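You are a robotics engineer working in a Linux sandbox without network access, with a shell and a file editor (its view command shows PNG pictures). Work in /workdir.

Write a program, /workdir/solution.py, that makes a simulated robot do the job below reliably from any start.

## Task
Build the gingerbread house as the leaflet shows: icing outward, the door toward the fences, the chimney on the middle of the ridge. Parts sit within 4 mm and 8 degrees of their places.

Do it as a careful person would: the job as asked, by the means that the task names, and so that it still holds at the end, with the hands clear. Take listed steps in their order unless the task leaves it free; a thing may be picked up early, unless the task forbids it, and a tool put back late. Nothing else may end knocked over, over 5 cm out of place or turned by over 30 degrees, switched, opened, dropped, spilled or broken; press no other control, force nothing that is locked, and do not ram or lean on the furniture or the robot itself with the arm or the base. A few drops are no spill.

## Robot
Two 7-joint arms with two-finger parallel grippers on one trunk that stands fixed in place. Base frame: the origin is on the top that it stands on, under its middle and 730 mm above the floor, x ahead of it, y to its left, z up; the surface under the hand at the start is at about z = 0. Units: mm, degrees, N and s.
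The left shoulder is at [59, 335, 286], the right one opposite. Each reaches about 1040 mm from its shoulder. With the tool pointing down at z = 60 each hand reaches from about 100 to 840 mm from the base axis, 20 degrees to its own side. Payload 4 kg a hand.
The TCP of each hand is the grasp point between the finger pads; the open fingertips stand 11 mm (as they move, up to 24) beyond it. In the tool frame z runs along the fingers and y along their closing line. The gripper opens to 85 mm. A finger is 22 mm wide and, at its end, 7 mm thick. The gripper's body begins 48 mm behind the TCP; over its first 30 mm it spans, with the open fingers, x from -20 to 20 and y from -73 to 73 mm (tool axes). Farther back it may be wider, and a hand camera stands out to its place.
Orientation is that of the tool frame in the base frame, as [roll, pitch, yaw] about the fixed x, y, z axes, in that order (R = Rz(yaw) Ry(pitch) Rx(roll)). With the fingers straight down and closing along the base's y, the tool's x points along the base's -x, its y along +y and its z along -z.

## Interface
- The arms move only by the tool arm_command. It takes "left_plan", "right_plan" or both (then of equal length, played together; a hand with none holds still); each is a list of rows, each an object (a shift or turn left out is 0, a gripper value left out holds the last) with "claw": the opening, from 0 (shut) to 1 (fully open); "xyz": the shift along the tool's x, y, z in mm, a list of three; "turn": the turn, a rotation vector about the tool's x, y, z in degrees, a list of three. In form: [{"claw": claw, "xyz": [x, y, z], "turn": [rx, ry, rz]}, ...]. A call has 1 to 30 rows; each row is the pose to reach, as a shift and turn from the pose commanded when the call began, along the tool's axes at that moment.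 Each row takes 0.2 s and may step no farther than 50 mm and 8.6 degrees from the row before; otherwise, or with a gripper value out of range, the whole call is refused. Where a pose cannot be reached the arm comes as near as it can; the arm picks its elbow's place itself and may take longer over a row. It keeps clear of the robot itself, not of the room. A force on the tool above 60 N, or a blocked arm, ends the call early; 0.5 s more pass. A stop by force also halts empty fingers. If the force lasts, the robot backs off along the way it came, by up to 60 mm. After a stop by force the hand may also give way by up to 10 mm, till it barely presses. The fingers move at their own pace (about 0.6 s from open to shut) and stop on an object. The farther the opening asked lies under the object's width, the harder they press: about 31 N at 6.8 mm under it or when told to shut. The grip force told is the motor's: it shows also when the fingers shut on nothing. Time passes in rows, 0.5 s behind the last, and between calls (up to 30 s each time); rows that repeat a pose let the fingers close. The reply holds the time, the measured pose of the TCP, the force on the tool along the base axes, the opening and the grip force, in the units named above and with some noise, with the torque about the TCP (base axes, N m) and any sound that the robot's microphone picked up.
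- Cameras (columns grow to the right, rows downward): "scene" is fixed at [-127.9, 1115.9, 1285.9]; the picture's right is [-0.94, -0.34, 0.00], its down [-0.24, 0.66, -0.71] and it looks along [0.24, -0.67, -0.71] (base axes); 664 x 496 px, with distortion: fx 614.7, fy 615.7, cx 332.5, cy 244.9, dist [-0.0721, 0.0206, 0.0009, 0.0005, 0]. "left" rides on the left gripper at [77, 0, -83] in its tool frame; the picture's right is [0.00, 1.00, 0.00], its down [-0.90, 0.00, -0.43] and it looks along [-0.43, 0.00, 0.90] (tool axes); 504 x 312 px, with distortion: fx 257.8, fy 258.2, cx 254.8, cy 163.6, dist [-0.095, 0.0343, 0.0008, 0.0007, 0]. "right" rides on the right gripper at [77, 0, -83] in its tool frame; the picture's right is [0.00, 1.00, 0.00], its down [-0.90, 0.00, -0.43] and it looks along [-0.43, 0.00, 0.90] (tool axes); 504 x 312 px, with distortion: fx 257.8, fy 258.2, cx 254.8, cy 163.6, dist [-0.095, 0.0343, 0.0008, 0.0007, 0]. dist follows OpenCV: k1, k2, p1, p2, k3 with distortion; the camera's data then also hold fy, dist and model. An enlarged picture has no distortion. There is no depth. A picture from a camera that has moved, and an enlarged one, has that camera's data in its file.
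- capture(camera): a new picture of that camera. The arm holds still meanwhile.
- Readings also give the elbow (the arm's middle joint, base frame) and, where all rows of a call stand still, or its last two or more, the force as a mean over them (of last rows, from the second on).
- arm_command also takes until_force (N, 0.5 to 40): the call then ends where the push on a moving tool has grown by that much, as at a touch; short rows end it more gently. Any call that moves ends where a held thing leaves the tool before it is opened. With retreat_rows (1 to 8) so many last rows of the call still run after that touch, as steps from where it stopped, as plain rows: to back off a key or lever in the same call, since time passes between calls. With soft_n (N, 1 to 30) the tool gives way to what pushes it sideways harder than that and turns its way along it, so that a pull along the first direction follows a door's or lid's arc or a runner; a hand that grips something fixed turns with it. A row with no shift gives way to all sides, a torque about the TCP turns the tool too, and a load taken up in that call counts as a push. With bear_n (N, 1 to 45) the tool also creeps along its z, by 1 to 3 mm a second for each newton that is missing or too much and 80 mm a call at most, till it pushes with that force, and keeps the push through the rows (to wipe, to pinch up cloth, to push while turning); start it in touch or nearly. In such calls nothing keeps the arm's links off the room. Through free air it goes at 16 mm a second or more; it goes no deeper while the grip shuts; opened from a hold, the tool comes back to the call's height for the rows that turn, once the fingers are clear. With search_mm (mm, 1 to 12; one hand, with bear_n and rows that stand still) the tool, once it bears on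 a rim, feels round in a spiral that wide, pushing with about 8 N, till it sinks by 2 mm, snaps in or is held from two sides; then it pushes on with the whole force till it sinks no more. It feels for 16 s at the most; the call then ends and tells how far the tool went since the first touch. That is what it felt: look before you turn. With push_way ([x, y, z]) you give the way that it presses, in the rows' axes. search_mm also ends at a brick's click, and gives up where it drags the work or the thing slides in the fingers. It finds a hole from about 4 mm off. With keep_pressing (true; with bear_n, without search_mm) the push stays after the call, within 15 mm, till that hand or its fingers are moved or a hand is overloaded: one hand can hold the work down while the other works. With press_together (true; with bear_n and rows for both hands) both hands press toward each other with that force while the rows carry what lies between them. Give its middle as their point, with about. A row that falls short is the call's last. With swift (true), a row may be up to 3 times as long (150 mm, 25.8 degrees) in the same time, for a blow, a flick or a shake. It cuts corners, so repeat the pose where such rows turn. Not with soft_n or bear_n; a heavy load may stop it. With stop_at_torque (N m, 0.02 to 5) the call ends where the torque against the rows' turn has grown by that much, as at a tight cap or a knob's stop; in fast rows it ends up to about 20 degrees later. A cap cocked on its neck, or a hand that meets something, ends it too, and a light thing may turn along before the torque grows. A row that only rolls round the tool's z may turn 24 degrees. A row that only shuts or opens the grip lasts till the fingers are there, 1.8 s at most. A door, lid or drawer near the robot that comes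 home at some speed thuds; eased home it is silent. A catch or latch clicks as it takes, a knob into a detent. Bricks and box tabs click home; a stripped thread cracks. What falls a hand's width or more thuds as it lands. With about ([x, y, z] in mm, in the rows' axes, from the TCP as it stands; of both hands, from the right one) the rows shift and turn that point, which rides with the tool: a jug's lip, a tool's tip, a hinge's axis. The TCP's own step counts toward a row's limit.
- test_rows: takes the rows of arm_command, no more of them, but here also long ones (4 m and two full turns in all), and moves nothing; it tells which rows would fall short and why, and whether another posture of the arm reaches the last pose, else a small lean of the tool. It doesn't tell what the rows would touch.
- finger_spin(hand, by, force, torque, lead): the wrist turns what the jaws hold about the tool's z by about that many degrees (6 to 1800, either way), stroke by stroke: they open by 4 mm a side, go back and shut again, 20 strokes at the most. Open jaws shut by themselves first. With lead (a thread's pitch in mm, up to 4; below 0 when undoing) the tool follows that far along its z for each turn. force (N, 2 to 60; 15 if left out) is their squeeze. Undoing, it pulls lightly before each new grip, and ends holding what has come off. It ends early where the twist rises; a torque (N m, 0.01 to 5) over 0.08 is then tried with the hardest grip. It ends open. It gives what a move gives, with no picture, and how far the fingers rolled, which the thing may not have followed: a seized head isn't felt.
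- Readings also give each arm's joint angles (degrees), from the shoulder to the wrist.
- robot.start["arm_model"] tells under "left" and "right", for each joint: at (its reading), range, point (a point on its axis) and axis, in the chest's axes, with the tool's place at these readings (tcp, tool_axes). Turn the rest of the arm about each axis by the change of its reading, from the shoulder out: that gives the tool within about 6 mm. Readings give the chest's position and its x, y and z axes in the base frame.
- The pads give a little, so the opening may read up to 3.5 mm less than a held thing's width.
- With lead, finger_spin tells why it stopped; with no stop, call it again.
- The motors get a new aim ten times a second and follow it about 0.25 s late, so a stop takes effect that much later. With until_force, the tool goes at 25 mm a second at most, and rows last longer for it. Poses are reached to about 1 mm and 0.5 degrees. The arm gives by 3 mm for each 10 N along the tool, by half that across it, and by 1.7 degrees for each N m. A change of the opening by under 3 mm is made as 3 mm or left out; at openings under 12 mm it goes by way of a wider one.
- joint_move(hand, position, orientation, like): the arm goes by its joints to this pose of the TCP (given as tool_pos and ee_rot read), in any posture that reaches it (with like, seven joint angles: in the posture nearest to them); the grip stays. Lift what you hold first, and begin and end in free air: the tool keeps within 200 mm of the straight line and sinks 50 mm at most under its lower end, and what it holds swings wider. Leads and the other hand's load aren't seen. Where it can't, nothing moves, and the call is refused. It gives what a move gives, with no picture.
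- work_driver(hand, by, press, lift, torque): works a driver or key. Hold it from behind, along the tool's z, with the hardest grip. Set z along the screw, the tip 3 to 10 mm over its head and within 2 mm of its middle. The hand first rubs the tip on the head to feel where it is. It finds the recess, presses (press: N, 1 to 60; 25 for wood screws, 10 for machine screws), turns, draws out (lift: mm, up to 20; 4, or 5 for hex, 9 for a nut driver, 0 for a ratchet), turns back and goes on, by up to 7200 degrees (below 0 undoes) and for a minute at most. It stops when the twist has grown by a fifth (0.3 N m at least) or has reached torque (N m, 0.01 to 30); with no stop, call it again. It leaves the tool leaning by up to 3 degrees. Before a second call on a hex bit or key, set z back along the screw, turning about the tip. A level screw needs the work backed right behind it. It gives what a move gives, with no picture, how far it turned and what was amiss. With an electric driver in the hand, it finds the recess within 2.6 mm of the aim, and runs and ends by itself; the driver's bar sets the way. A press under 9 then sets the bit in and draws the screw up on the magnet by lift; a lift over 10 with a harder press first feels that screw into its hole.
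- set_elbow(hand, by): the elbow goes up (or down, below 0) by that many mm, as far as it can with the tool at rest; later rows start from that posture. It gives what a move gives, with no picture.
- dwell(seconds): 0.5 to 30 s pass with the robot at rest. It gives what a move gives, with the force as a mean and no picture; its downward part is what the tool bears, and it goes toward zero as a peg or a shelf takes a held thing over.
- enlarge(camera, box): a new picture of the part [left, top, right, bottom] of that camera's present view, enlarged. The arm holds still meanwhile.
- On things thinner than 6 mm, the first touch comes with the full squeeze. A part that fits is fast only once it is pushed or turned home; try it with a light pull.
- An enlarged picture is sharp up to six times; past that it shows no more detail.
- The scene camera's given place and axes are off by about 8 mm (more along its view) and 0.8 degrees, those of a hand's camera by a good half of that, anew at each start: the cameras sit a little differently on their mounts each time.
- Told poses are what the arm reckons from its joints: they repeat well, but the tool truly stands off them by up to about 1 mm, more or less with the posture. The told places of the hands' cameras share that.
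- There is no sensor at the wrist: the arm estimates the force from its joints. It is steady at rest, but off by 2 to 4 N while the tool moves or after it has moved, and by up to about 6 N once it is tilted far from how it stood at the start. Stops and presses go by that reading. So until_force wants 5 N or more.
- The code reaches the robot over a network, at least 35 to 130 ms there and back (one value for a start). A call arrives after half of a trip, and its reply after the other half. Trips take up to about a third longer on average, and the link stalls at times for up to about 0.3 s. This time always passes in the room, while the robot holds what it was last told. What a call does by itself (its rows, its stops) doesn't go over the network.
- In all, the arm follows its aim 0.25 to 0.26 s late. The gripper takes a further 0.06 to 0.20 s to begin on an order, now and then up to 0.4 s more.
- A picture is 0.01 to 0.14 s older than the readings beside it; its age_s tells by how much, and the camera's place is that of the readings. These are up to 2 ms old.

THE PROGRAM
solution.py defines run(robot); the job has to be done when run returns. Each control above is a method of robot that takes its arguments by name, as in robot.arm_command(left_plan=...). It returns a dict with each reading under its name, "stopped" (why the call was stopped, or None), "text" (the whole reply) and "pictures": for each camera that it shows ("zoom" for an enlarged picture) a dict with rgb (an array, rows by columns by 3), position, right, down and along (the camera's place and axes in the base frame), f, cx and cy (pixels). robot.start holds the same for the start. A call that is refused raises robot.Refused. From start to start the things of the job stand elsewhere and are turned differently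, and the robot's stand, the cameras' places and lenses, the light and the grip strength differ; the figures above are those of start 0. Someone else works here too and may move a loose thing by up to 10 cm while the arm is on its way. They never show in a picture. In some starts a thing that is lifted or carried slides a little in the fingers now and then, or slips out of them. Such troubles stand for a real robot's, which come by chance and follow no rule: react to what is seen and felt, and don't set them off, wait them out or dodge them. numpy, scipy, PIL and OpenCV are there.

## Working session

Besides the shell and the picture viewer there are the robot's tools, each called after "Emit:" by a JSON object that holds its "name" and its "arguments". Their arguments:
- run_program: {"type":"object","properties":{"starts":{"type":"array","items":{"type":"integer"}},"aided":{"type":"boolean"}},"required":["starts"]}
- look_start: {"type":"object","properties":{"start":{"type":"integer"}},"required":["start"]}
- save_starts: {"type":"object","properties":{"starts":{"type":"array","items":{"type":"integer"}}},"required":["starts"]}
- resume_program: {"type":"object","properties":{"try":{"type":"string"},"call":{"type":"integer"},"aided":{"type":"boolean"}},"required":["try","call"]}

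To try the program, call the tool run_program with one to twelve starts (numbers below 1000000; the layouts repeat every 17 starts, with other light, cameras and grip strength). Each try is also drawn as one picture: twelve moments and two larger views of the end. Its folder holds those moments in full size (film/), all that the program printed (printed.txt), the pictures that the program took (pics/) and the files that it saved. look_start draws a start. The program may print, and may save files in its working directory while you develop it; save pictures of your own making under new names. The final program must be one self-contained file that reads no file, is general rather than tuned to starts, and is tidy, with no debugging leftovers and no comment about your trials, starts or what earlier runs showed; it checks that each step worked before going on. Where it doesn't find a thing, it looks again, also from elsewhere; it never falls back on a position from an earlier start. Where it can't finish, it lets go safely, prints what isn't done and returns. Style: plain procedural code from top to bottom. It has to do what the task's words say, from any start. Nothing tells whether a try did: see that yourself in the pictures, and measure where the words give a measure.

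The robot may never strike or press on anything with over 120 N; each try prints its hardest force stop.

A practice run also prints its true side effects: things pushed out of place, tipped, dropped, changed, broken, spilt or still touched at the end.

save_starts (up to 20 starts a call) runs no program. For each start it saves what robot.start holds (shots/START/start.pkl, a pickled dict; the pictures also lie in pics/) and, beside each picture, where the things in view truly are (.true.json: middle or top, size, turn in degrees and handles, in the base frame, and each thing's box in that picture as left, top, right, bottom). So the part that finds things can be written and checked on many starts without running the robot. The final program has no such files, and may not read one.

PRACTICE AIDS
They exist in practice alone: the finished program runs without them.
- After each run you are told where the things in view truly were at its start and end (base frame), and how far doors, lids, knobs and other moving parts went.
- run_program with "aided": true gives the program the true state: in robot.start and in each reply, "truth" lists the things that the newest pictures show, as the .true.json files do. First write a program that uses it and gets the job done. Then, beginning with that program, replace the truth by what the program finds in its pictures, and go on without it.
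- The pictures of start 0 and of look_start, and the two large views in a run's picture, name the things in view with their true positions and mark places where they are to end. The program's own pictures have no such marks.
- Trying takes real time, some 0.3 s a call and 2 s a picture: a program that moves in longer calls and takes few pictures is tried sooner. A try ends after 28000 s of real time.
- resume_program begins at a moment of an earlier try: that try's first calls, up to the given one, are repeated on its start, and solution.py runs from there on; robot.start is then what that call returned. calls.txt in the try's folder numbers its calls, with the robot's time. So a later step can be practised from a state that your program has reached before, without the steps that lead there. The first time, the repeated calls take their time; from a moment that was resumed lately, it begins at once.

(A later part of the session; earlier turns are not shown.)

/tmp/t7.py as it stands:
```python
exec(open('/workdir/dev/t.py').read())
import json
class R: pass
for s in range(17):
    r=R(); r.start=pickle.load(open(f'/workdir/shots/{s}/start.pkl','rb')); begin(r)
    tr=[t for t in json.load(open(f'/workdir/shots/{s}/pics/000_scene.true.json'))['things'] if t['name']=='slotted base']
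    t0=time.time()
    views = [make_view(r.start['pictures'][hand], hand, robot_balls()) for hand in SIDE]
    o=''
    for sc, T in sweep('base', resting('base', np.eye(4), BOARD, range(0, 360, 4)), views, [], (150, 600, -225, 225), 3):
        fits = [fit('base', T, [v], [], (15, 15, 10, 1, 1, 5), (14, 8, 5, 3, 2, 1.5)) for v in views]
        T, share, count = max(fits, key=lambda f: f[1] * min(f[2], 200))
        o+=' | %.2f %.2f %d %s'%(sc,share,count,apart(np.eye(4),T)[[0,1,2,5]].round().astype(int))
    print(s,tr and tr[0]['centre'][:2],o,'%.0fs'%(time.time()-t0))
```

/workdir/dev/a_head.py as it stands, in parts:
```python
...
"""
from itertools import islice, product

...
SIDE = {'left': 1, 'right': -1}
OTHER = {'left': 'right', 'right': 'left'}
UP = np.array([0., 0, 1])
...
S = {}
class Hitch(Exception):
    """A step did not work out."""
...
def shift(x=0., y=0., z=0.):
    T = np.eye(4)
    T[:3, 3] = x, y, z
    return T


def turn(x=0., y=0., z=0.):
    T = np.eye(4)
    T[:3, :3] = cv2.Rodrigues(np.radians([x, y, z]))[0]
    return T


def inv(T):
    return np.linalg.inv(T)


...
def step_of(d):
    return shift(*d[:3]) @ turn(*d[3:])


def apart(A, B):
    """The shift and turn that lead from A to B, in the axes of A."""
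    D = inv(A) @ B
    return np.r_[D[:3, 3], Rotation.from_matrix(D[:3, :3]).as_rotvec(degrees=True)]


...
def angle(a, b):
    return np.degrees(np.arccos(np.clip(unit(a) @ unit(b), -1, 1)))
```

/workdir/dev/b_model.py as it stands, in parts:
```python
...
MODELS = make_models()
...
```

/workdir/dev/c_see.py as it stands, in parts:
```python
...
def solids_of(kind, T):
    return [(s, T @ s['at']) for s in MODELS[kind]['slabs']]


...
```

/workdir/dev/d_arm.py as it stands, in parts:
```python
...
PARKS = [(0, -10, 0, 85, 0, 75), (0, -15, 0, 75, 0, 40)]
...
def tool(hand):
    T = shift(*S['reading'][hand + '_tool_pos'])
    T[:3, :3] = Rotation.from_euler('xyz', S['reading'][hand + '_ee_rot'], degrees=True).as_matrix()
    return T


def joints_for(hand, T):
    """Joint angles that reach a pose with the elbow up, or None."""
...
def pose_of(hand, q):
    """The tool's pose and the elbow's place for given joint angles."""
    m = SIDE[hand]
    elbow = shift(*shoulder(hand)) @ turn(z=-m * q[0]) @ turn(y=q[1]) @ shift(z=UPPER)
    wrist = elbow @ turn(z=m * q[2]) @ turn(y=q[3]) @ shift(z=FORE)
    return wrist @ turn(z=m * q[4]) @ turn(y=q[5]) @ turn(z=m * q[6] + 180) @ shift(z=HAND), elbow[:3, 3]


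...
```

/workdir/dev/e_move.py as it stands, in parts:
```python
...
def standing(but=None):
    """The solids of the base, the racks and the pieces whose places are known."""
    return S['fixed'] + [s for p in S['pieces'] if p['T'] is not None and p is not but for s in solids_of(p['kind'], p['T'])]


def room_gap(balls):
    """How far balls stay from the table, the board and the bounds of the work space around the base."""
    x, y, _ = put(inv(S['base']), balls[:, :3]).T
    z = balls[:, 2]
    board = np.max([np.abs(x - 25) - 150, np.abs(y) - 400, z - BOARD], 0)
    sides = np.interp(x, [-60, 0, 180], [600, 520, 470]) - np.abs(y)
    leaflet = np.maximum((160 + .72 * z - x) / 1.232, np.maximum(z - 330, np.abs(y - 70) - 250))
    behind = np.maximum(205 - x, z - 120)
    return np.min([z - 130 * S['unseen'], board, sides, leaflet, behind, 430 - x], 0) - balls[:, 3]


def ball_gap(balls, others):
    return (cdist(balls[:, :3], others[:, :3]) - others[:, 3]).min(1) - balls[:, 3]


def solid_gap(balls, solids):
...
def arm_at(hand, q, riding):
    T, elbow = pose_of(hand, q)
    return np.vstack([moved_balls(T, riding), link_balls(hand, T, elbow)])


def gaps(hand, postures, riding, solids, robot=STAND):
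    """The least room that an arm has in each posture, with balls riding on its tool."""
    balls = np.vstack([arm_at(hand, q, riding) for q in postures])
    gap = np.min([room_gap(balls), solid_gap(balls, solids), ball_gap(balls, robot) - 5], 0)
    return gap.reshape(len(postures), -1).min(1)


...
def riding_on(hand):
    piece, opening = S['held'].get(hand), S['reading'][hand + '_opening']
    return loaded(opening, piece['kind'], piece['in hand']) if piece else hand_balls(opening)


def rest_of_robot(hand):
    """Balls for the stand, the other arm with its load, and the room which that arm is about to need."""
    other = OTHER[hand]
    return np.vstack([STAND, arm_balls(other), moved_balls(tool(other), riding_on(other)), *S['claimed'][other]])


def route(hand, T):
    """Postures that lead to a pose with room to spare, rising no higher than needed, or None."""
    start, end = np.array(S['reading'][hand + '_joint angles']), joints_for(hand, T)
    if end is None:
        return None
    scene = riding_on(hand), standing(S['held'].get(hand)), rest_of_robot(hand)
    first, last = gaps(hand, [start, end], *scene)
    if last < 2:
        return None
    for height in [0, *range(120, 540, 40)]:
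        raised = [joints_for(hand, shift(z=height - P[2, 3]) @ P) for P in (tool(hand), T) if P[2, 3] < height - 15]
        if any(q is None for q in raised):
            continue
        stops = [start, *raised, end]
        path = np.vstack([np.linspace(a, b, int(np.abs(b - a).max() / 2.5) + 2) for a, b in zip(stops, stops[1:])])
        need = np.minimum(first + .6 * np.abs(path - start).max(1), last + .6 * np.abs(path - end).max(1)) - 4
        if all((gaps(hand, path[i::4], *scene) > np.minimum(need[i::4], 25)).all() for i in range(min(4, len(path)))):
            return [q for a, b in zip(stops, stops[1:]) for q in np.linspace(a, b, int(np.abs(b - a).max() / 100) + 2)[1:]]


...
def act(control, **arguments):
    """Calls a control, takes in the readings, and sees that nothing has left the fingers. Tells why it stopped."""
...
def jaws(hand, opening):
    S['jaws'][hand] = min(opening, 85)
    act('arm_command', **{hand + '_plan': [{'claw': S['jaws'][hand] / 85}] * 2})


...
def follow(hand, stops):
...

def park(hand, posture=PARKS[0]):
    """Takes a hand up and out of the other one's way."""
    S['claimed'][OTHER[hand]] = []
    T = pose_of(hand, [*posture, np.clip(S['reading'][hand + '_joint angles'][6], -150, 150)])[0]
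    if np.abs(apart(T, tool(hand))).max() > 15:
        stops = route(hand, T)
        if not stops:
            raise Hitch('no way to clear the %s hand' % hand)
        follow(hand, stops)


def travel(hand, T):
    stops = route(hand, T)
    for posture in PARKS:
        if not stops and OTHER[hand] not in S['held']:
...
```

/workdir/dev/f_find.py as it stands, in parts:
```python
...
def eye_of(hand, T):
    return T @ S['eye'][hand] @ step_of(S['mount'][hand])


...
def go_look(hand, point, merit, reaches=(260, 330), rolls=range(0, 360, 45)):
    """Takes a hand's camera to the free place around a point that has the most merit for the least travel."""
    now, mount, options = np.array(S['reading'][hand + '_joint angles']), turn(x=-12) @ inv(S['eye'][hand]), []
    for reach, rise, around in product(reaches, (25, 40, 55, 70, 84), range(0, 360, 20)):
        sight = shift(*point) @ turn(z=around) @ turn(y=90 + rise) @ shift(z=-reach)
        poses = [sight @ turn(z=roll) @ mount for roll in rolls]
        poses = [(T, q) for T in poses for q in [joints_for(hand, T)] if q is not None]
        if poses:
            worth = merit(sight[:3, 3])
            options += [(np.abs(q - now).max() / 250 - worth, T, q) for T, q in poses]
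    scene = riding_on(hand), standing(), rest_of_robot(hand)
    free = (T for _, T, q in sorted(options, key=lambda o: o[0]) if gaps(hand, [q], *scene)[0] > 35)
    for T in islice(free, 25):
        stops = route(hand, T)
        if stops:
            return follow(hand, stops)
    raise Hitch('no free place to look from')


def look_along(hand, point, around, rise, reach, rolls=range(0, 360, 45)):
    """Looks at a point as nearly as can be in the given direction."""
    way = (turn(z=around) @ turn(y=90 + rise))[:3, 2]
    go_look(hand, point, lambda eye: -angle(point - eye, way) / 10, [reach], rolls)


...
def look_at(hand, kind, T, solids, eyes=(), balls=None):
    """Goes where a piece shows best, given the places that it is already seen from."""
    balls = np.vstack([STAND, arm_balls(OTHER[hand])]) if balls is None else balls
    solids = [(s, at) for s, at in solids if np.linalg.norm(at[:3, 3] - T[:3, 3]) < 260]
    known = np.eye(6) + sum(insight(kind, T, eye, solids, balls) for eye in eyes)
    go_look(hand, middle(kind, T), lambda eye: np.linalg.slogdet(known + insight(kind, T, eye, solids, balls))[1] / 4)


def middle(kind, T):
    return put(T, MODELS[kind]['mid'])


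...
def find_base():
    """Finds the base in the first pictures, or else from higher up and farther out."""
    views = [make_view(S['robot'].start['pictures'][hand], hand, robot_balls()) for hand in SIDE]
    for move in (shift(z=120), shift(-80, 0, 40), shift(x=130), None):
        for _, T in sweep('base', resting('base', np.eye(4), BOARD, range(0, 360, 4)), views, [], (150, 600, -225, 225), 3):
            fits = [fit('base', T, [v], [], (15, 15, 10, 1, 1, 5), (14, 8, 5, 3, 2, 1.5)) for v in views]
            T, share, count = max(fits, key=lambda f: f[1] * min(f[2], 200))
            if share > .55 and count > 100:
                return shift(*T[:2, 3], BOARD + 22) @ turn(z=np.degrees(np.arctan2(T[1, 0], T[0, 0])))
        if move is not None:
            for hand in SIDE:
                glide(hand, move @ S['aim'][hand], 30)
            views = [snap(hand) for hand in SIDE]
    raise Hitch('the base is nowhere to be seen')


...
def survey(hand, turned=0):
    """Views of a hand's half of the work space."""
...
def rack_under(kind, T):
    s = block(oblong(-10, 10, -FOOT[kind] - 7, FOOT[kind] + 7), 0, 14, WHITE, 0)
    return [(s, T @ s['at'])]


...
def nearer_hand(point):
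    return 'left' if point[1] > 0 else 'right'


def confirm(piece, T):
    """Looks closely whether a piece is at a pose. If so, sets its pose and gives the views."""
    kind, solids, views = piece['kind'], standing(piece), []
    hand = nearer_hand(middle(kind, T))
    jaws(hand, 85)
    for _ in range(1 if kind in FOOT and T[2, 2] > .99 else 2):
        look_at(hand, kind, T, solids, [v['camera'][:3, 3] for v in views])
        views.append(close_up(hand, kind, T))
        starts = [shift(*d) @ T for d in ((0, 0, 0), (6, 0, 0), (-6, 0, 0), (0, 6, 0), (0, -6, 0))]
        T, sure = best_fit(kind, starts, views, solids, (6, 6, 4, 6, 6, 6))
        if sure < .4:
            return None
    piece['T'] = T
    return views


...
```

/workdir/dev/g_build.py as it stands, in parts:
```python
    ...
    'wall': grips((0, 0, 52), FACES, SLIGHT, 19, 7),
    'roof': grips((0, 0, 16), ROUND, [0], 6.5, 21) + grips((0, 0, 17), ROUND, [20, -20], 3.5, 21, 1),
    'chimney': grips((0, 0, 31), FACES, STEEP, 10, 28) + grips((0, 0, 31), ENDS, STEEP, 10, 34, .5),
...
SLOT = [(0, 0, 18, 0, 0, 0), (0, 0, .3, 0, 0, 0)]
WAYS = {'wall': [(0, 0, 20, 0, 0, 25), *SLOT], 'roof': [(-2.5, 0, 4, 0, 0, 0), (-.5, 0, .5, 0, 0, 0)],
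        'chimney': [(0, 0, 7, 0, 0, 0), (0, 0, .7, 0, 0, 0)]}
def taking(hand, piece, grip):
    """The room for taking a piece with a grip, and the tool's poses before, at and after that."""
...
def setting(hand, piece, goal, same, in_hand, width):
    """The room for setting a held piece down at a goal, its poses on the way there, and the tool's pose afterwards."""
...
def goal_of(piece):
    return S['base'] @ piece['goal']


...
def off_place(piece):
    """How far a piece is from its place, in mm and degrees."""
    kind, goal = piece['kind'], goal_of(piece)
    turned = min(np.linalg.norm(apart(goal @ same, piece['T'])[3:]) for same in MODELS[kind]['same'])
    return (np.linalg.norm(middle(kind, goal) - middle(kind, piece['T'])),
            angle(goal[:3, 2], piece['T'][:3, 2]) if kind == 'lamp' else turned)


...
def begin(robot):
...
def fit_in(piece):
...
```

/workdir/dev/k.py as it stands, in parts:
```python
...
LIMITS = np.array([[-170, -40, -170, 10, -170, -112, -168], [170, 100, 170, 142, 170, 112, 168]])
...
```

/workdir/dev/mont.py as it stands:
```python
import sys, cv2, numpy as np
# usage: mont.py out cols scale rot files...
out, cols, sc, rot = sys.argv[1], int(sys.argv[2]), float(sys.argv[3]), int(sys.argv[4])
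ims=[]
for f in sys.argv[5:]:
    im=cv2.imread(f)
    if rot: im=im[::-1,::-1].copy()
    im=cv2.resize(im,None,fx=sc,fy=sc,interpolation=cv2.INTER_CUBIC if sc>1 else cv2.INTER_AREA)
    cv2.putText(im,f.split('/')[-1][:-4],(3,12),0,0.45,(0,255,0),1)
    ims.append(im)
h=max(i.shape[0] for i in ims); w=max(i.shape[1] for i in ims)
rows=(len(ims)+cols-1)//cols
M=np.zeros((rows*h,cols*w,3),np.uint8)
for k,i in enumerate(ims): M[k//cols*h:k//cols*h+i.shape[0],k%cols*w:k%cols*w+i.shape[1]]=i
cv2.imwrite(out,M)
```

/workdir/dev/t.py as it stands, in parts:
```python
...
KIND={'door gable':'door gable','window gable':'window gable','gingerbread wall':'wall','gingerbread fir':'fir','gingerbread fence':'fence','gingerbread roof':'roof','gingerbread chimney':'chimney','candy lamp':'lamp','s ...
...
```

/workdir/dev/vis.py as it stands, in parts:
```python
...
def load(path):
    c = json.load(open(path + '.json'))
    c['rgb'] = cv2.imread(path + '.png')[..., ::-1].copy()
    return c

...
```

```bash
cd /workdir && sed -i 's/(150, 600, -225, 225), 3):/(150, 600, -225, 225), 8):/; s/if share > .55 and count > 100:/if share > .8 and count > 100:/' dev/f_find.py && sed -i 's/(150, 600, -225, 225), 3):/(150, 600, -225, 225), 8):/; s/for s in range(17)/for s in (11,14)/' /tmp/t7.py && python3 /tmp/t7.py; python3 dev/mont.py /tmp/m.png 2 1 0 shots/11/pics/000_{left,right}.png shots/14/pics/000_{left,right}.png
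cat > dev/mock.py <<'EOF'
# kinematic dry run of the planner on the saved layouts (no pictures)
exec(open('/workdir/dev/t.py').read())
import json, glob
class Mock:
    class Refused(Exception): pass
    def __init__(m,s):
        m.start=pickle.load(open(f'/workdir/shots/{s}/start.pkl','rb')); m.r=dict(m.start); m.t=0; m.n=0
    def set(m,hand,T,q):
        m.r=dict(m.r); m.r[hand+'_tool_pos']=list(T[:3,3]); m.r[hand+'_ee_rot']=list(Rotation.from_matrix(T[:3,:3]).as_euler('xyz',degrees=True))
        m.r[hand+'_joint angles']=list(q); m.r[hand+'_elbow']=list(pose_of(hand,q)[1]); m.r['stopped']=None; m.n+=1
        return m.r
    def joint_move(m,hand,position,orientation,like):
        m.t+=.7+np.abs(np.array(like)-m.r[hand+'_joint angles']).max()/19.5
        return m.set(hand,pose_of(hand,like)[0],like)
    def arm_command(m,until_force=None,**k):
        (name,rows),=k.items(); hand=name[:-5]; m.t+=.5+.2*len(rows)
        if 'claw' in rows[0]:
            m.r=dict(m.r); w=rows[0]['claw']*85; c=getattr(m,'width',None)
            m.r[hand+'_opening']=max(w,c-1) if c and hand==m.hand else w; m.r[hand+'_grasp_force']=20; return m.r
        T=tool(hand)@shift(*rows[-1]['xyz'])@turn(*rows[-1]['turn']); q=joints_for(hand,T)
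        assert q is not None
        return m.set(hand,T,q)
def truth_of(s):
    out={}
    for f in glob.glob(f'/workdir/shots/{s}/pics/*.true.json'):
        for t in json.load(open(f))['things']:
            if t['name'] in KIND: out[(KIND[t['name']],tuple(t['centre']))]=t
    return out
def layout(s):
    tr=truth_of(s); c=[c for k,c in tr if k=='base'][0]; B=shift(c[0],c[1],34); S['base']=B; S['fixed']=solids_of('base',B); S['unseen']=False
    rel={'door gable':(140,270),'window gable':(140,-270),'left wall':(80,260),'right wall':(80,-260),'left fir':(25,320),'right fir':(25,-320),'left fence':(25,210),'right fence':(25,-210),'lamp':(-65,-355)}
    for p in S['pieces']:
        k=p['kind']
        if p['name'] in rel: p['T']=B@shift(*rel[p['name']],-22); S['fixed']+=rack_under(k,p['T'])
        else:
            ts=sorted([t for (kk,c),t in tr.items() if kk==k],key=lambda t:-t['centre'][1])
            if not ts or len(ts)<2 and k=='roof': print('missing',k); ts=ts+[dict(centre=[220,-280 if k=='roof' else 346,25],yaw=0,tilt=0)]
            t=ts[p['name']=='right roof']
            R=turn(z=t['yaw']+(90 if k=='chimney' else 0))
            if k=='chimney' and t['tilt']>60: R=R@turn(x=90)
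            p['T']=shift(*t['centre'])@R@shift(*-MODELS[k]['mid'])
def close_up(hand,kind,T): return {'camera':eye_of(hand,tool(hand))}
def snap(hand,*a): return None
def best_fit(kind,starts,*a,**k): return starts[0],1.
def still_there(*a): return True
def anchored(v,s): return v
_sq=squeeze
def squeeze(hand,width):
    S['robot'].width,S['robot'].hand=width,hand; return _sq(hand,width)
_lg=let_go
def let_go(hand,width):
    S['robot'].width=None; _lg(hand,width)
_cg=choose_grip
def choose_grip(piece):
    r=_cg(piece)
    if r:
        hand,g=r; Z=(piece['T']@g['pose']); S['line']+=' %s %s w%d lean%.0f yaw%.0f room%.0f'%(piece['name'],hand[0],g['width'],angle(g['pose'][:3,2],-UP),np.degrees(np.arctan2(Z[1,0],Z[0,0])),taking(hand,piece,g)[0])
    return r
_ps=plan_setting
def plan_setting(hand,piece,goal):
    st,aw=_ps(hand,piece,goal); same=inv(goal@step_of(WAYS.get(piece['kind'],SLOT)[-1]))@st[-1]
    if not S['line'].endswith(';'): S['line']+='/%.0f;'%setting(hand,piece,goal,same,piece['in hand'],piece['width'])[0]
    return st,aw
if __name__=='__main__':
  for s in map(int,sys.argv[1:]):
    r=Mock(s); begin(r); layout(s); t0=time.time(); S['line']=''
    S['unseen']=True
    for hand in ('right','left'):
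        park(OTHER[hand])
        for around,rise in ((0, 55), (60, 84), (100, 55), (180, 70), (260, 70)):
            look_along(hand,S['base'][:3,3],around*SIDE[hand],rise,300,[90])
        survey(hand)
    S['unseen']=False
    t1=r.t
    for p in S['pieces']: fit_in(p)
    print('==',s,'sim %.0f+%.0f s, %d moves, cpu %.0f s'%(t1,r.t-t1,r.n,time.time()-t0),[p['name'] for p in S['pieces'] if not p['done']]); print(S['line'])
EOF
python3 dev/mock.py 0 11
```

```text
11 [282.0, 20.0]  | 0.20 0.50 205 [309  17  35   0] | 0.17 0.20 491 [579 152  21   0] | 0.16 0.08 311 [415   8  31 173] | 0.16 0.08 192 [298  33  35 -19] | 0.15 0.15 500 [454  16  43   0] | 0.15 0.13 405 [459 -10  28   4] | 0.15 0.16 464 [455  41  43  -1] | 0.15 0.29 175 [312  95  34   0] 2s
14 [282.0, 20.0]  | 0.25 0.56 239 [307  19  26   0] | 0.25 0.46 362 [ 351   20   26 -180] | 0.20 0.35 399 [ 377   20   26 -180] | 0.18 0.17 503 [ 408   21   26 -179] | 0.16 0.06 251 [308 219  30 -12] | 0.15 0.20 518 [ 451   21   27 -180] | 0.14 0.07 492 [412 -58  35  -2] | 0.14 0.26 234 [306 133  29   0] 2sTraceback (most recent call last):
  File "/workdir/dev/mock.py", line 71, in <module>
    look_along(hand,S['base'][:3,3],around*SIDE[hand],rise,300,[90])
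    ~~~~~~~~~~^^^^^^^^^^^^^^^^^^^^^^^^^^^^^^^^^^^^^^^^^^^^^^^^^^^^^^
  File "sol", line 918, in look_along
  File "sol", line 912, in go_look
Hitch: no free place to look from
```

View /tmp/m.png

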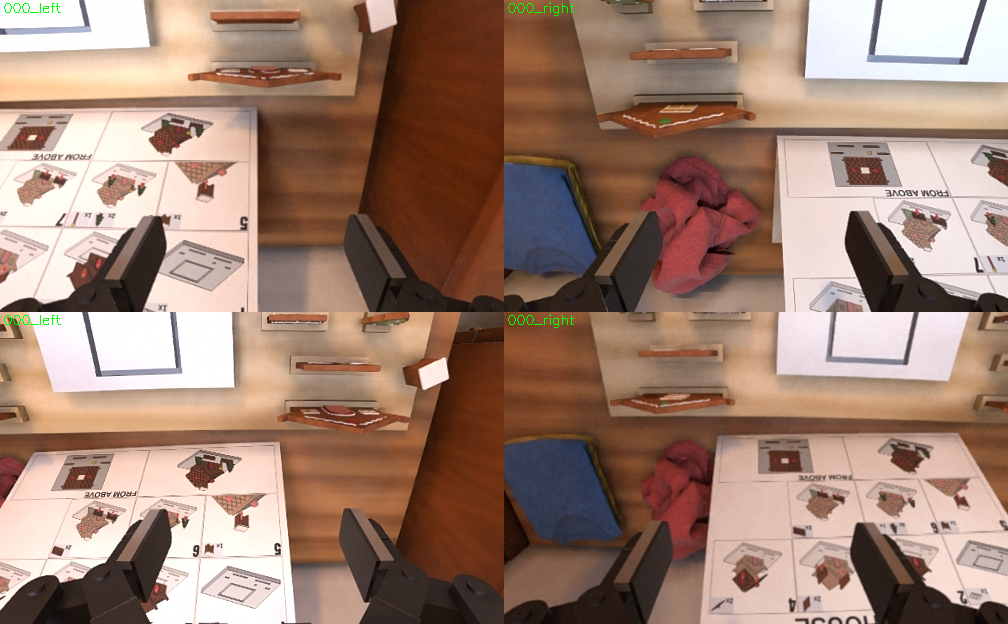

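```bash
cd /workdir && sed -i 's/for move in (shift(z=120), shift(-80, 0, 40), shift(x=130), None):/for move in (shift(-90, 0, 80), shift(-50, 0, 80), shift(x=180), None):/; s/\[0\] > 35)/[0] > 30)/; s/(150, 600, -225, 225), 8):/(150, 600, -225, 225), 4):/' dev/f_find.py && sed -i 's/ball_gap(balls, robot) - 5\]/ball_gap(balls, robot)]/' dev/e_move.py && python3 dev/mock.py 0 11
```

```text
right wall: no free way for the right hand
right wall: no free way for the right hand
right wall: no free way for the right hand
right wall: no free way for the right hand
chimney: there is no room to take it
chimney: there is no room to take it
chimney: there is no room to take it
chimney: there is no room to take it
lamp: no free way for the right hand
lamp: no free way for the right hand
lamp: no free way for the right hand
lamp: no free way for the right handTraceback (most recent call last):
  File "/workdir/dev/mock.py", line 75, in <module>
    for p in S['pieces']: fit_in(p)
                          ~~~~~~^^^
  File "sol", line 1367, in fit_in
  File "sol", line 1277, in place
  File "/workdir/dev/mock.py", line 61, in plan_setting
    st,aw=_ps(hand,piece,goal); same=inv(goal@step_of(WAYS.get(piece['kind'],SLOT)[-1]))@st[-1]
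          ~~~^^^^^^^^^^^^^^^^^
  File "sol", line 1267, in plan_setting
KeyError: 'in hand'
```

```bash
cd /workdir && cat >> dev/t.py <<'EOF'
def why(hand,q,riding,solids,robot):
    b=arm_at(hand,q,riding); G=[room_gap(b),solid_gap(b,solids),ball_gap(b,robot)]
    return ' '.join('%s %.0f(#%d/%d at %s)'%(n,g.min(),g.argmin(),len(riding),b[g.argmin(),:3].round().astype(int).tolist()) for n,g in zip(('room','solid','robot'),G) if g.min()<28)
def why_route(hand,T):
    start,end=np.array(S['reading'][hand+'_joint angles']),joints_for(hand,T)
    scene=riding_on(hand),standing(S['held'].get(hand)),rest_of_robot(hand)
    print('route',hand,start.round(),end.round(),tool(hand)[:3,3],T[:3,3]); print(' first',why(hand,start,*scene),'| last',why(hand,end,*scene))
    first,last=gaps(hand,[start,end],*scene)
    for height in [0,*range(120,540,80)]:
        raised=[joints_for(hand,shift(z=height-P[2,3])@P) for P in (tool(hand),T) if P[2,3]<height-15]
        if any(q is None for q in raised): print('  ',height,'no ik'); continue
        stops=[start,*raised,end]
        path=np.vstack([np.linspace(a,b,int(np.abs(b-a).max()/2.5)+2) for a,b in zip(stops,stops[1:])])
        need=np.minimum(np.minimum(first+.6*np.abs(path-start).max(1),last+.6*np.abs(path-end).max(1))-4,25)
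        g=gaps(hand,path,*scene)-need; i=g.argmin(); print('  ',height,'%d/%d need %.0f'%(i,len(path),need[i]),why(hand,path[i],*scene))
EOF
python3 - <<'EOF'
p='/workdir/dev/mock.py'; s=open(p).read()
s=s.replace("if __name__=='__main__':","""_tv=travel
def travel(hand,T):
    try: _tv(hand,T)
    except Hitch:
        why_route(hand,T); raise SystemExit
if __name__=='__main__':""")
open(p,'w').write(s)
EOF
python3 dev/mock.py 0
```

```text
route right [-42.  14.   0. 129. -45.  56. -46.] [  6.  21.   0. 119.  -0.  40. -96.] [ 368.69 -366.06  195.33] [ 412.   -290.    128.95]
 first  | last solid 24(#0/62 at [397, -283, 109])
   0 6/22 need 25 room 18(#58/62 at [333, -477, 444])
   120 6/22 need 25 room 18(#58/62 at [333, -477, 444])
   200 5/29 need 25 room 17(#58/62 at [326, -487, 458])
   280 12/41 need 25 room 17(#58/62 at [328, -484, 544])
   360 17/52 need 25 room 17(#58/62 at [327, -484, 625])
   440 8/63 need 25 room 0(#58/62 at [296, -543, 558])
   520 no ik
```

```bash
cd /workdir && python3 - <<'EOF'
p='/workdir/dev/e_move.py'; s=open(p).read()
s=s.replace("sides = np.interp(x, [-60, 0, 180], [600, 520, 470]) - np.abs(y)","sides = np.minimum(np.interp(x, [-60, 0, 180], [610, 530, 485]) - y, y + 620)")
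a=s.index("    for height in [0, *range(120, 540, 40)]:"); b=s.index("        path = np.vstack([np.linspace")
s=s[:a]+'''    detours = np.random.default_rng(1).normal(0, [20, 12, 0, 15, 30, 25, 30], (40, 7))
    for height, detour in [(h, None) for h in (0, *range(120, 540, 40))] + list(zip(cycle((240, 320, 400)), detours)):
        stops = [joints_for(hand, shift(z=height - P[2, 3]) @ P) if P[2, 3] < height - 15 else q
                 for P, q in ((tool(hand), start), (T, end))]
        if any(q is None for q in stops):
            continue
        if detour is not None:
            stops.insert(1, np.clip(np.mean(stops, 0) + detour, *LIMITS))
        stops = [start, *(q for q in stops if q is not start and q is not end), end]
'''+s[b:]
open(p,'w').write(s)
p='/workdir/dev/a_head.py'; s=open(p).read()
s=s.replace('import islice, product','import cycle, islice, product')
open(p,'w').write(s)
EOF
python3 dev/mock.py 0 2>&1 | uniq
```

```text
chimney: there is no room to take it
route right [   9.   16.    0.  136.   23.   44. -147.] [ 72.  18.   0. 116.  29.  43. -93.] [ 268.65 -382.15  124.54] [275.71  10.   174.54]
 first solid 22(#62/158 at [271, -385, 49]) | last solid 19(#12/158 at [290, -2, 158])
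   0 20/27 need 24 solid -4(#76/158 at [332, -87, 83])
   120 20/27 need 24 solid -4(#76/158 at [332, -87, 83])
   200 30/38 need 21 solid -4(#62/158 at [317, -53, 124])
   280 48/51 need 18 solid 15(#72/158 at [287, 11, 125])
   360 59/62 need 18 solid 12(#72/158 at [290, 14, 126])
   440 71/74 need 18 solid 11(#72/158 at [292, 17, 125])
   520 no ik
```

```bash
cd /workdir && python3 - <<'EOF'
p='/workdir/dev/e_move.py'; s=open(p).read()
s=s.replace("""        need = np.minimum(first + .6 * np.abs(path - start).max(1), last + .6 * np.abs(path - end).max(1)) - 4
""","""        need = np.minimum(*(min(gap / 2, gap - 3) + np.abs(path - q).max(1) / 2 for gap, q in ((first, start), (last, end))))
""")
open(p,'w').write(s)
EOF
(python3 dev/mock.py 0 1 2 3 4 5 6 7 8 2>&1 | uniq > /tmp/o1.txt &  python3 dev/mock.py 9 10 11 12 13 14 15 16 2>&1 | uniq > /tmp/o2.txt; wait); grep -v "^ door" /tmp/o1.txt /tmp/o2.txt -h; grep -h "^ door" /tmp/o1.txt | head -2;  grep -h "^ door" /tmp/o2.txt | sed -n 3p
```

```text
chimney: there is no room to take it
== 0 sim 78+552 s, 211 moves, cpu 19 s ['chimney']
== 1 sim 78+526 s, 203 moves, cpu 14 s []
== 2 sim 79+548 s, 208 moves, cpu 13 s []
== 3 sim 80+547 s, 206 moves, cpu 14 s []
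== 4 sim 77+540 s, 206 moves, cpu 16 s []
chimney: there is no room to take it
== 5 sim 79+529 s, 198 moves, cpu 26 s ['chimney']
== 6 sim 80+560 s, 210 moves, cpu 16 s []
== 7 sim 78+541 s, 208 moves, cpu 14 s []
== 8 sim 78+542 s, 208 moves, cpu 14 s []
== 9 sim 78+559 s, 211 moves, cpu 15 s []
== 10 sim 79+543 s, 210 moves, cpu 15 s []
lamp: no free place to look from
== 11 sim 80+498 s, 191 moves, cpu 33 s ['lamp']
== 12 sim 79+533 s, 206 moves, cpu 16 s []
== 13 sim 76+526 s, 203 moves, cpu 16 s []
lamp: no free place to look from
== 14 sim 78+488 s, 185 moves, cpu 36 s ['lamp']
== 15 sim 79+543 s, 208 moves, cpu 14 s []
chimney: there is no room to take it
== 16 sim 78+503 s, 197 moves, cpu 18 s ['chimney']
 door gable l w7 lean0 yaw-90 room30/40; window gable r w7 lean0 yaw-90 room29/40; left wall l w7 lean0 yaw-90 room19/19; right wall r w7 lean0 yaw-90 room19/19; left roof l w21 lean20 yaw15 room11/25; right roof r w21 lean20 yaw-8 room11/28; left fir l w7 lean0 yaw-90 room27/11; right fir r w7 lean0 yaw90 room27/11; lamp r w17 lean20 yaw-120 room38/9; left fence l w70 lean0 yaw-0 room6/6; right fence r w70 lean0 yaw180 room6/6;
 door gable l w7 lean0 yaw-90 room30/40; window gable r w7 lean0 yaw-90 room29/40; left wall l w7 lean0 yaw-90 room19/19; right wall r w7 lean0 yaw-90 room19/19; left roof l w21 lean20 yaw-35 room11/25; right roof r w21 lean20 yaw-5 room11/25; chimney l w28 lean0 yaw-33 room8/15; left fir l w7 lean0 yaw-90 room27/11; right fir r w7 lean0 yaw90 room27/11; lamp r w17 lean20 yaw-120 room38/9; left fence l w70 lean0 yaw-0 room6/6; right fence r w70 lean0 yaw180 room6/6;
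 door gable l w7 lean0 yaw-90 room29/40; window gable r w7 lean0 yaw-90 room29/40; left wall l w7 lean0 yaw90 room19/19; right wall r w7 lean0 yaw-90 room19/19; left roof l w21 lean20 yaw23 room11/27; right roof r w21 lean20 yaw90 room11/21; chimney l w28 lean0 yaw20 room21/15; left fir l w7 lean15 yaw90 room26/9; right fir r w7 lean15 yaw-90 room26/9; left fence l w70 lean0 yaw180 room6/6; right fence r w70 lean0 yaw-0 room6/6;
```

```bash
cd /workdir && cat > /tmp/t8.py <<'EOF'
__name__='x'
exec(open('/workdir/dev/mock.py').read())
r=Mock(11); begin(r); layout(11); S['line']=''
park('left'); park('right')
p=S['pieces'][9]; print(p['T'][:3,3])
_r=route
def route(h,T):
    o=_r(h,T)
    if not o: why_route(h,T); raise SystemExit
    return o
look_at('right','lamp',p['T'],standing(p)); print(S['reading']['right_joint angles'], tool('right')[:3,3])
print(choose_grip(p), S['line'])
EOF
python3 /tmp/t8.py | cut -c1-300; python3 dev/mock.py 11 | head -3 | cut -c1-200
```

```text
[ 217. -335.   12.]
[np.float64(35.60762674879421), np.float64(26.934430224138346), np.float64(0.0), np.float64(110.49484886001723), np.float64(13.32549298895681), np.float64(78.054842691542), np.float64(123.28325179217366)] [ 287.03 -253.39  183.19]
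('right', {'pose': array([[ 0.81, -0.5 , -0.3 ,  2.85],
       [-0.47, -0.87,  0.17, -1.65],
       [-0.34,  0.  , -0.94, 76.54],
       [ 0.  ,  0.  ,  0.  ,  1.  ]]), 'width': 17, 'cost': 1.0})  lamp r w17 lean20 yaw-30 room38
lamp: no free place to look from
lamp: no free place to look from
lamp: no free place to look from
```

```bash
cd /workdir && cat > /tmp/t8.py <<'EOF'
__name__='x'
exec(open('/workdir/dev/mock.py').read())
r=Mock(11); begin(r); layout(11); S['line']=''
for p in S['pieces'][:9]: fit_in(p)
_r=route
def route(h,T):
    o=_r(h,T)
    if not o: print('held',list(S['held'])); why_route(h,T); raise SystemExit
    return o
fit_in(S['pieces'][9])
EOF
python3 /tmp/t8.py | cut -c1-300
```

```text
held []
route right [  64.   24.    0.  112.    8.   57. -159.] [  10.   42.    0.   93.    3.   90. -143.] [232.   -61.19 143.03] [ 342.07 -296.65  160.4 ]
 first solid 27(#27/62 at [278, -56, 134]) | last 
   0 13/23 need 25 robot -89(#71/62 at [388, -127, 483])
   120 13/23 need 25 robot -89(#71/62 at [388, -127, 483])
   200 20/33 need 25 robot -78(#71/62 at [393, -143, 517])
   280 20/42 need 25 robot -84(#72/62 at [352, -71, 572])
   360 no ik
   440 no ik
   520 no ik
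```

```bash
cd /workdir && python3 - <<'EOF'
p='/workdir/dev/f_find.py'; s=open(p).read()
s=s.replace("""    hand = nearer_hand(middle(kind, T))
    jaws(hand, 85)
""","""    hand = nearer_hand(middle(kind, T))
    park(OTHER[hand])
    jaws(hand, 85)
""")
open(p,'w').write(s)
p='/workdir/dev/e_move.py'; s=open(p).read()
a=s.index("def park(hand"); b=s.index("def travel(")
s=s[:a]+'''def park(hand, posture=PARKS[0]):
    """Takes a hand up and out of the other one's way, the other one first where that is in its way."""
    S['claimed'][OTHER[hand]] = []
    for mover in (hand, OTHER[hand], hand):
        T = pose_of(mover, [*posture, np.clip(S['reading'][mover + '_joint angles'][6], -150, 150)])[0]
        stops = [] if np.abs(apart(T, tool(mover))).max() < 15 else route(mover, T)
        if stops is not None:
            follow(mover, stops)
            if mover == hand:
                return
    raise Hitch('no way to clear the %s hand' % hand)


'''+s[b:]
s=s.replace('''    S['jaws'][hand] = min(opening, 85)
    act('arm_command', **{hand + '_plan': [{'claw': S['jaws'][hand] / 85}] * 2})''','''    if S['jaws'][hand] != min(opening, 85):
        S['jaws'][hand] = min(opening, 85)
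        act('arm_command', **{hand + '_plan': [{'claw': S['jaws'][hand] / 85}] * 2})''')
open(p,'w').write(s)
p='/workdir/dev/g_build.py'; s=open(p).read()
s=s.replace("3.5, 21, 1),","3.5, 21, 4),")
open(p,'w').write(s)
EOF
cat > dev/z_log.py <<'EOF'


# ================================================================ development logging
import pickle as _pk, time as _tm, traceback as _tb
np.set_printoptions(precision=1, suppress=True, linewidth=200)
_L = {'f': None, 'truth': [], 'views': [], 'n': 0}
_NAME = {'wall': 'gingerbread wall', 'fir': 'gingerbread fir', 'fence': 'gingerbread fence', 'roof': 'gingerbread roof',
         'chimney': 'gingerbread chimney', 'lamp': 'candy lamp', 'base': 'slotted base'}
def _log(*a):
    if _L['f'] is None: _L['f'] = open('log.txt', 'w'); _L['t0'] = _tm.time(); _L['d'] = open('dump.pkl', 'wb')
    print('%4.0f' % S['reading']['t'], *a, file=_L['f'], flush=True)
def _dump(tag, **k):
    if _L['f'] is None: _log('')
    _pk.dump(dict(tag=tag, t=S['reading']['t'], **k), _L['d']); _L['d'].flush()
def _state():
    return {k: v for k, v in S.items() if k not in ('robot', 'reading')}
def _true(kind, T):
    c = [t for t in _L['truth'] if t['name'] == _NAME.get(kind, kind)]
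    if not c or T is None: return ''
    t = min(c, key=lambda t: np.linalg.norm(middle(kind, T) - t['centre']))
    return 'true %s yaw %.0f tilt %.0f err %s' % ([int(x) for x in t['centre']], t['yaw'], t['tilt'], middle(kind, T) - t['centre'])
def _pose(kind, T):
    return '%s %s' % (middle(kind, T), Rotation.from_matrix(T[:3, :3]).as_euler('xyz', degrees=True))
class _Robot:
    def __init__(s, r): s.r, s.start, s.Refused = r, r.start, r.Refused
    def __getattr__(s, name):
        def call(**k):
            try: out = getattr(s.r, name)(**k)
            except s.r.Refused as e:
                _log('REFUSED', name, str(e)[:200]); raise
            _L['n'] += 1
            if out.get('truth'): _L['truth'] = out['truth']
            extra = [l for l in out.get('text', '').split('\n') if l.startswith(('heard', 'hardest', 'stopped'))]
            extra = [l for l in extra if not l.startswith('hardest') or l != _L.get('hard')]
            for l in extra:
                if l.startswith('hardest'): _L['hard'] = l
            if extra: _log('  #%d' % _L['n'], name, [l[:110] for l in extra])
            return out
        return call
def _wrap(name):
    def deco(f):
        old = globals()[name]
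        globals()[name] = lambda *a, **k: f(old, *a, **k)
    return deco
@_wrap('make_view')
def _(old, picture, hand, balls):
    v = old(picture, hand, balls); v['id'] = len(_L['views']); _L['views'].append(0)
    _dump('view', id=v['id'], hand=hand, balls=balls.astype(np.float32), pic={**picture, 'rgb': cv2.imencode('.png', picture['rgb'])[1]}, truth=_L['truth'])
    return v
@_wrap('best_fit')
def _(old, kind, starts, views, solids, slack, about=None):
    T, sure = old(kind, starts, views, solids, slack, about)
    _dump('fit', kind=kind, starts=starts, views=[(v['id'], v['camera']) for v in views], slack=slack, about=about, T=T, sure=sure, state=_state())
    _L['fit'] = 'v%s sure %.2f moved %s' % ([v['id'] for v in views], sure, apart(starts[0], T))
    return T, sure
@_wrap('calibrate')
def _(old, hand, views, base):
    b, share = old(hand, views, base); _log('calibrate', hand, '%.2f' % share, S['mount'][hand], apart(np.eye(4), b), _true('base', b)); return b, share
@_wrap('take_stock')
def _(old, views):
    _dump('stock', views=[(v['id'], v['camera']) for v in views], state=_state())
    old(views)
    for p in S['pieces']: _log('stock', p['name'], p['T'] is not None and _pose(p['kind'], p['T']))
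@_wrap('likely')
def _(old, kind, rests, views, region, count):
    _dump('likely', kind=kind, views=[(v['id'], v['camera']) for v in views], state=_state())
    out = old(kind, rests, views, region, count); _log('  likely', kind, ['%.2f %s' % (r, middle(kind, T).round().astype(int)) for r, T in out[:4]]); return out
@_wrap('confirm')
def _(old, piece, T):
    out = old(piece, T); _log('  confirm', bool(out), _L.get('fit'), _true(piece['kind'], piece['T'] if out else T)); return out
@_wrap('choose_grip')
def _(old, piece):
    r = old(piece)
    if r: Z = piece['T'] @ r[1]['pose']; _log('  grip', r[0], 'w', r[1]['width'], 'lean %.0f yaw %.0f' % (angle(r[1]['pose'][:3, 2], -UP), np.degrees(np.arctan2(Z[1, 0], Z[0, 0]))))
    return r
@_wrap('still_there')
def _(old, hand, piece, views):
    T = piece['T']; out = old(hand, piece, views); _log('  still', out, 'v%d' % (len(_L['views']) - 1), apart(T, piece['T']), _true(piece['kind'], piece['T'])); return out
@_wrap('squeeze')
def _(old, hand, width):
    out = old(hand, width); _log('  squeeze', out, S['jaws'][hand], S['reading'][hand + '_opening'], S['reading'][hand + '_grasp_force']); return out
@_wrap('measure_held')
def _(old, hand, piece):
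    try: old(hand, piece)
    finally: _log('    held', _L.get('fit'), '| goal', apart(goal_of(piece) @ min(MODELS[piece['kind']]['same'], key=lambda s: np.linalg.norm(apart(goal_of(piece) @ s, piece['T'])[3:])), piece['T']), _true(piece['kind'], piece['T']))
@_wrap('line_up')
def _(old, hand, piece, target, slack, upright):
    out = old(hand, piece, target, slack, upright); _log('  lined', out, apart(target, piece['T'])); return out
@_wrap('sits_right')
def _(old, piece, views):
    out = old(piece, views); _log('  sits', piece['name'], out, np.array(off_place(piece)), _L.get('fit'), _true(piece['kind'], piece['T'])); return out
@_wrap('fit_in')
def _(old, piece):
    _log('==', piece['name'], 'call', _L['n'], 'real %.0f' % (_tm.time() - _L['t0'])); _dump('piece', name=piece['name'], call=_L['n'], state=_state()); return old(piece)
_init = Hitch.__init__
def _hitch(self, *a): _log('  HITCH', *a); _init(self, *a)
Hitch.__init__ = _hitch
@_wrap('run')
def _(old, robot):
    try: old(_Robot(robot))
    except Exception:
        _log('CRASH', _tb.format_exc()); raise
    _log('END', [p['name'] for p in S['pieces'] if not p['done']], 'real %.0f' % (_tm.time() - _L['t0']))
EOF
cat > dev/mk.sh <<'EOF'
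#!/bin/sh
# mk.sh [extra files]: builds solution.py
cd /workdir/dev && cat a_head.py b_model.py c_see.py d_arm.py e_move.py f_find.py g_build.py "$@" > ../solution.py && python3 -m py_compile ../solution.py && wc -l ../solution.py
EOF
chmod +x dev/mk.sh; python3 dev/mock.py 11 14 | cut -c1-700; dev/mk.sh z_log.py
```

```text
== 11 sim 80+549 s, 213 moves, cpu 13 s []
 door gable l w7 lean0 yaw-90 room29/40; window gable r w7 lean0 yaw-90 room29/40; left wall l w7 lean0 yaw90 room19/19; right wall r w7 lean0 yaw-90 room19/19; left roof l w21 lean20 yaw23 room11/27; right roof l w21 lean0 yaw180 room10/27; chimney l w28 lean0 yaw20 room21/15; left fir l w7 lean15 yaw90 room26/9; right fir r w7 lean15 yaw-90 room26/9; lamp r w17 lean20 yaw30 room38/9; left fence l w70 lean0 yaw180 room6/6; right fence r w70 lean0 yaw-0 room6/6;
== 14 sim 78+555 s, 213 moves, cpu 14 s []
 door gable l w7 lean0 yaw-90 room29/40; window gable r w7 lean0 yaw-90 room29/40; left wall l w7 lean0 yaw90 room19/19; right wall r w7 lean0 yaw-90 room19/19; left roof l w21 lean20 yaw8 room11/28; right roof l w21 lean0 yaw-14 room10/19; chimney l w28 lean0 yaw-64 room22/15; left fir l w7 lean15 yaw90 room26/9; right fir r w7 lean15 yaw-90 room26/9; lamp r w17 lean20 yaw30 room38/9; left fence l w70 lean0 yaw180 room6/6; right fence r w70 lean0 yaw-0 room6/6;
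1500 ../solution.py
```

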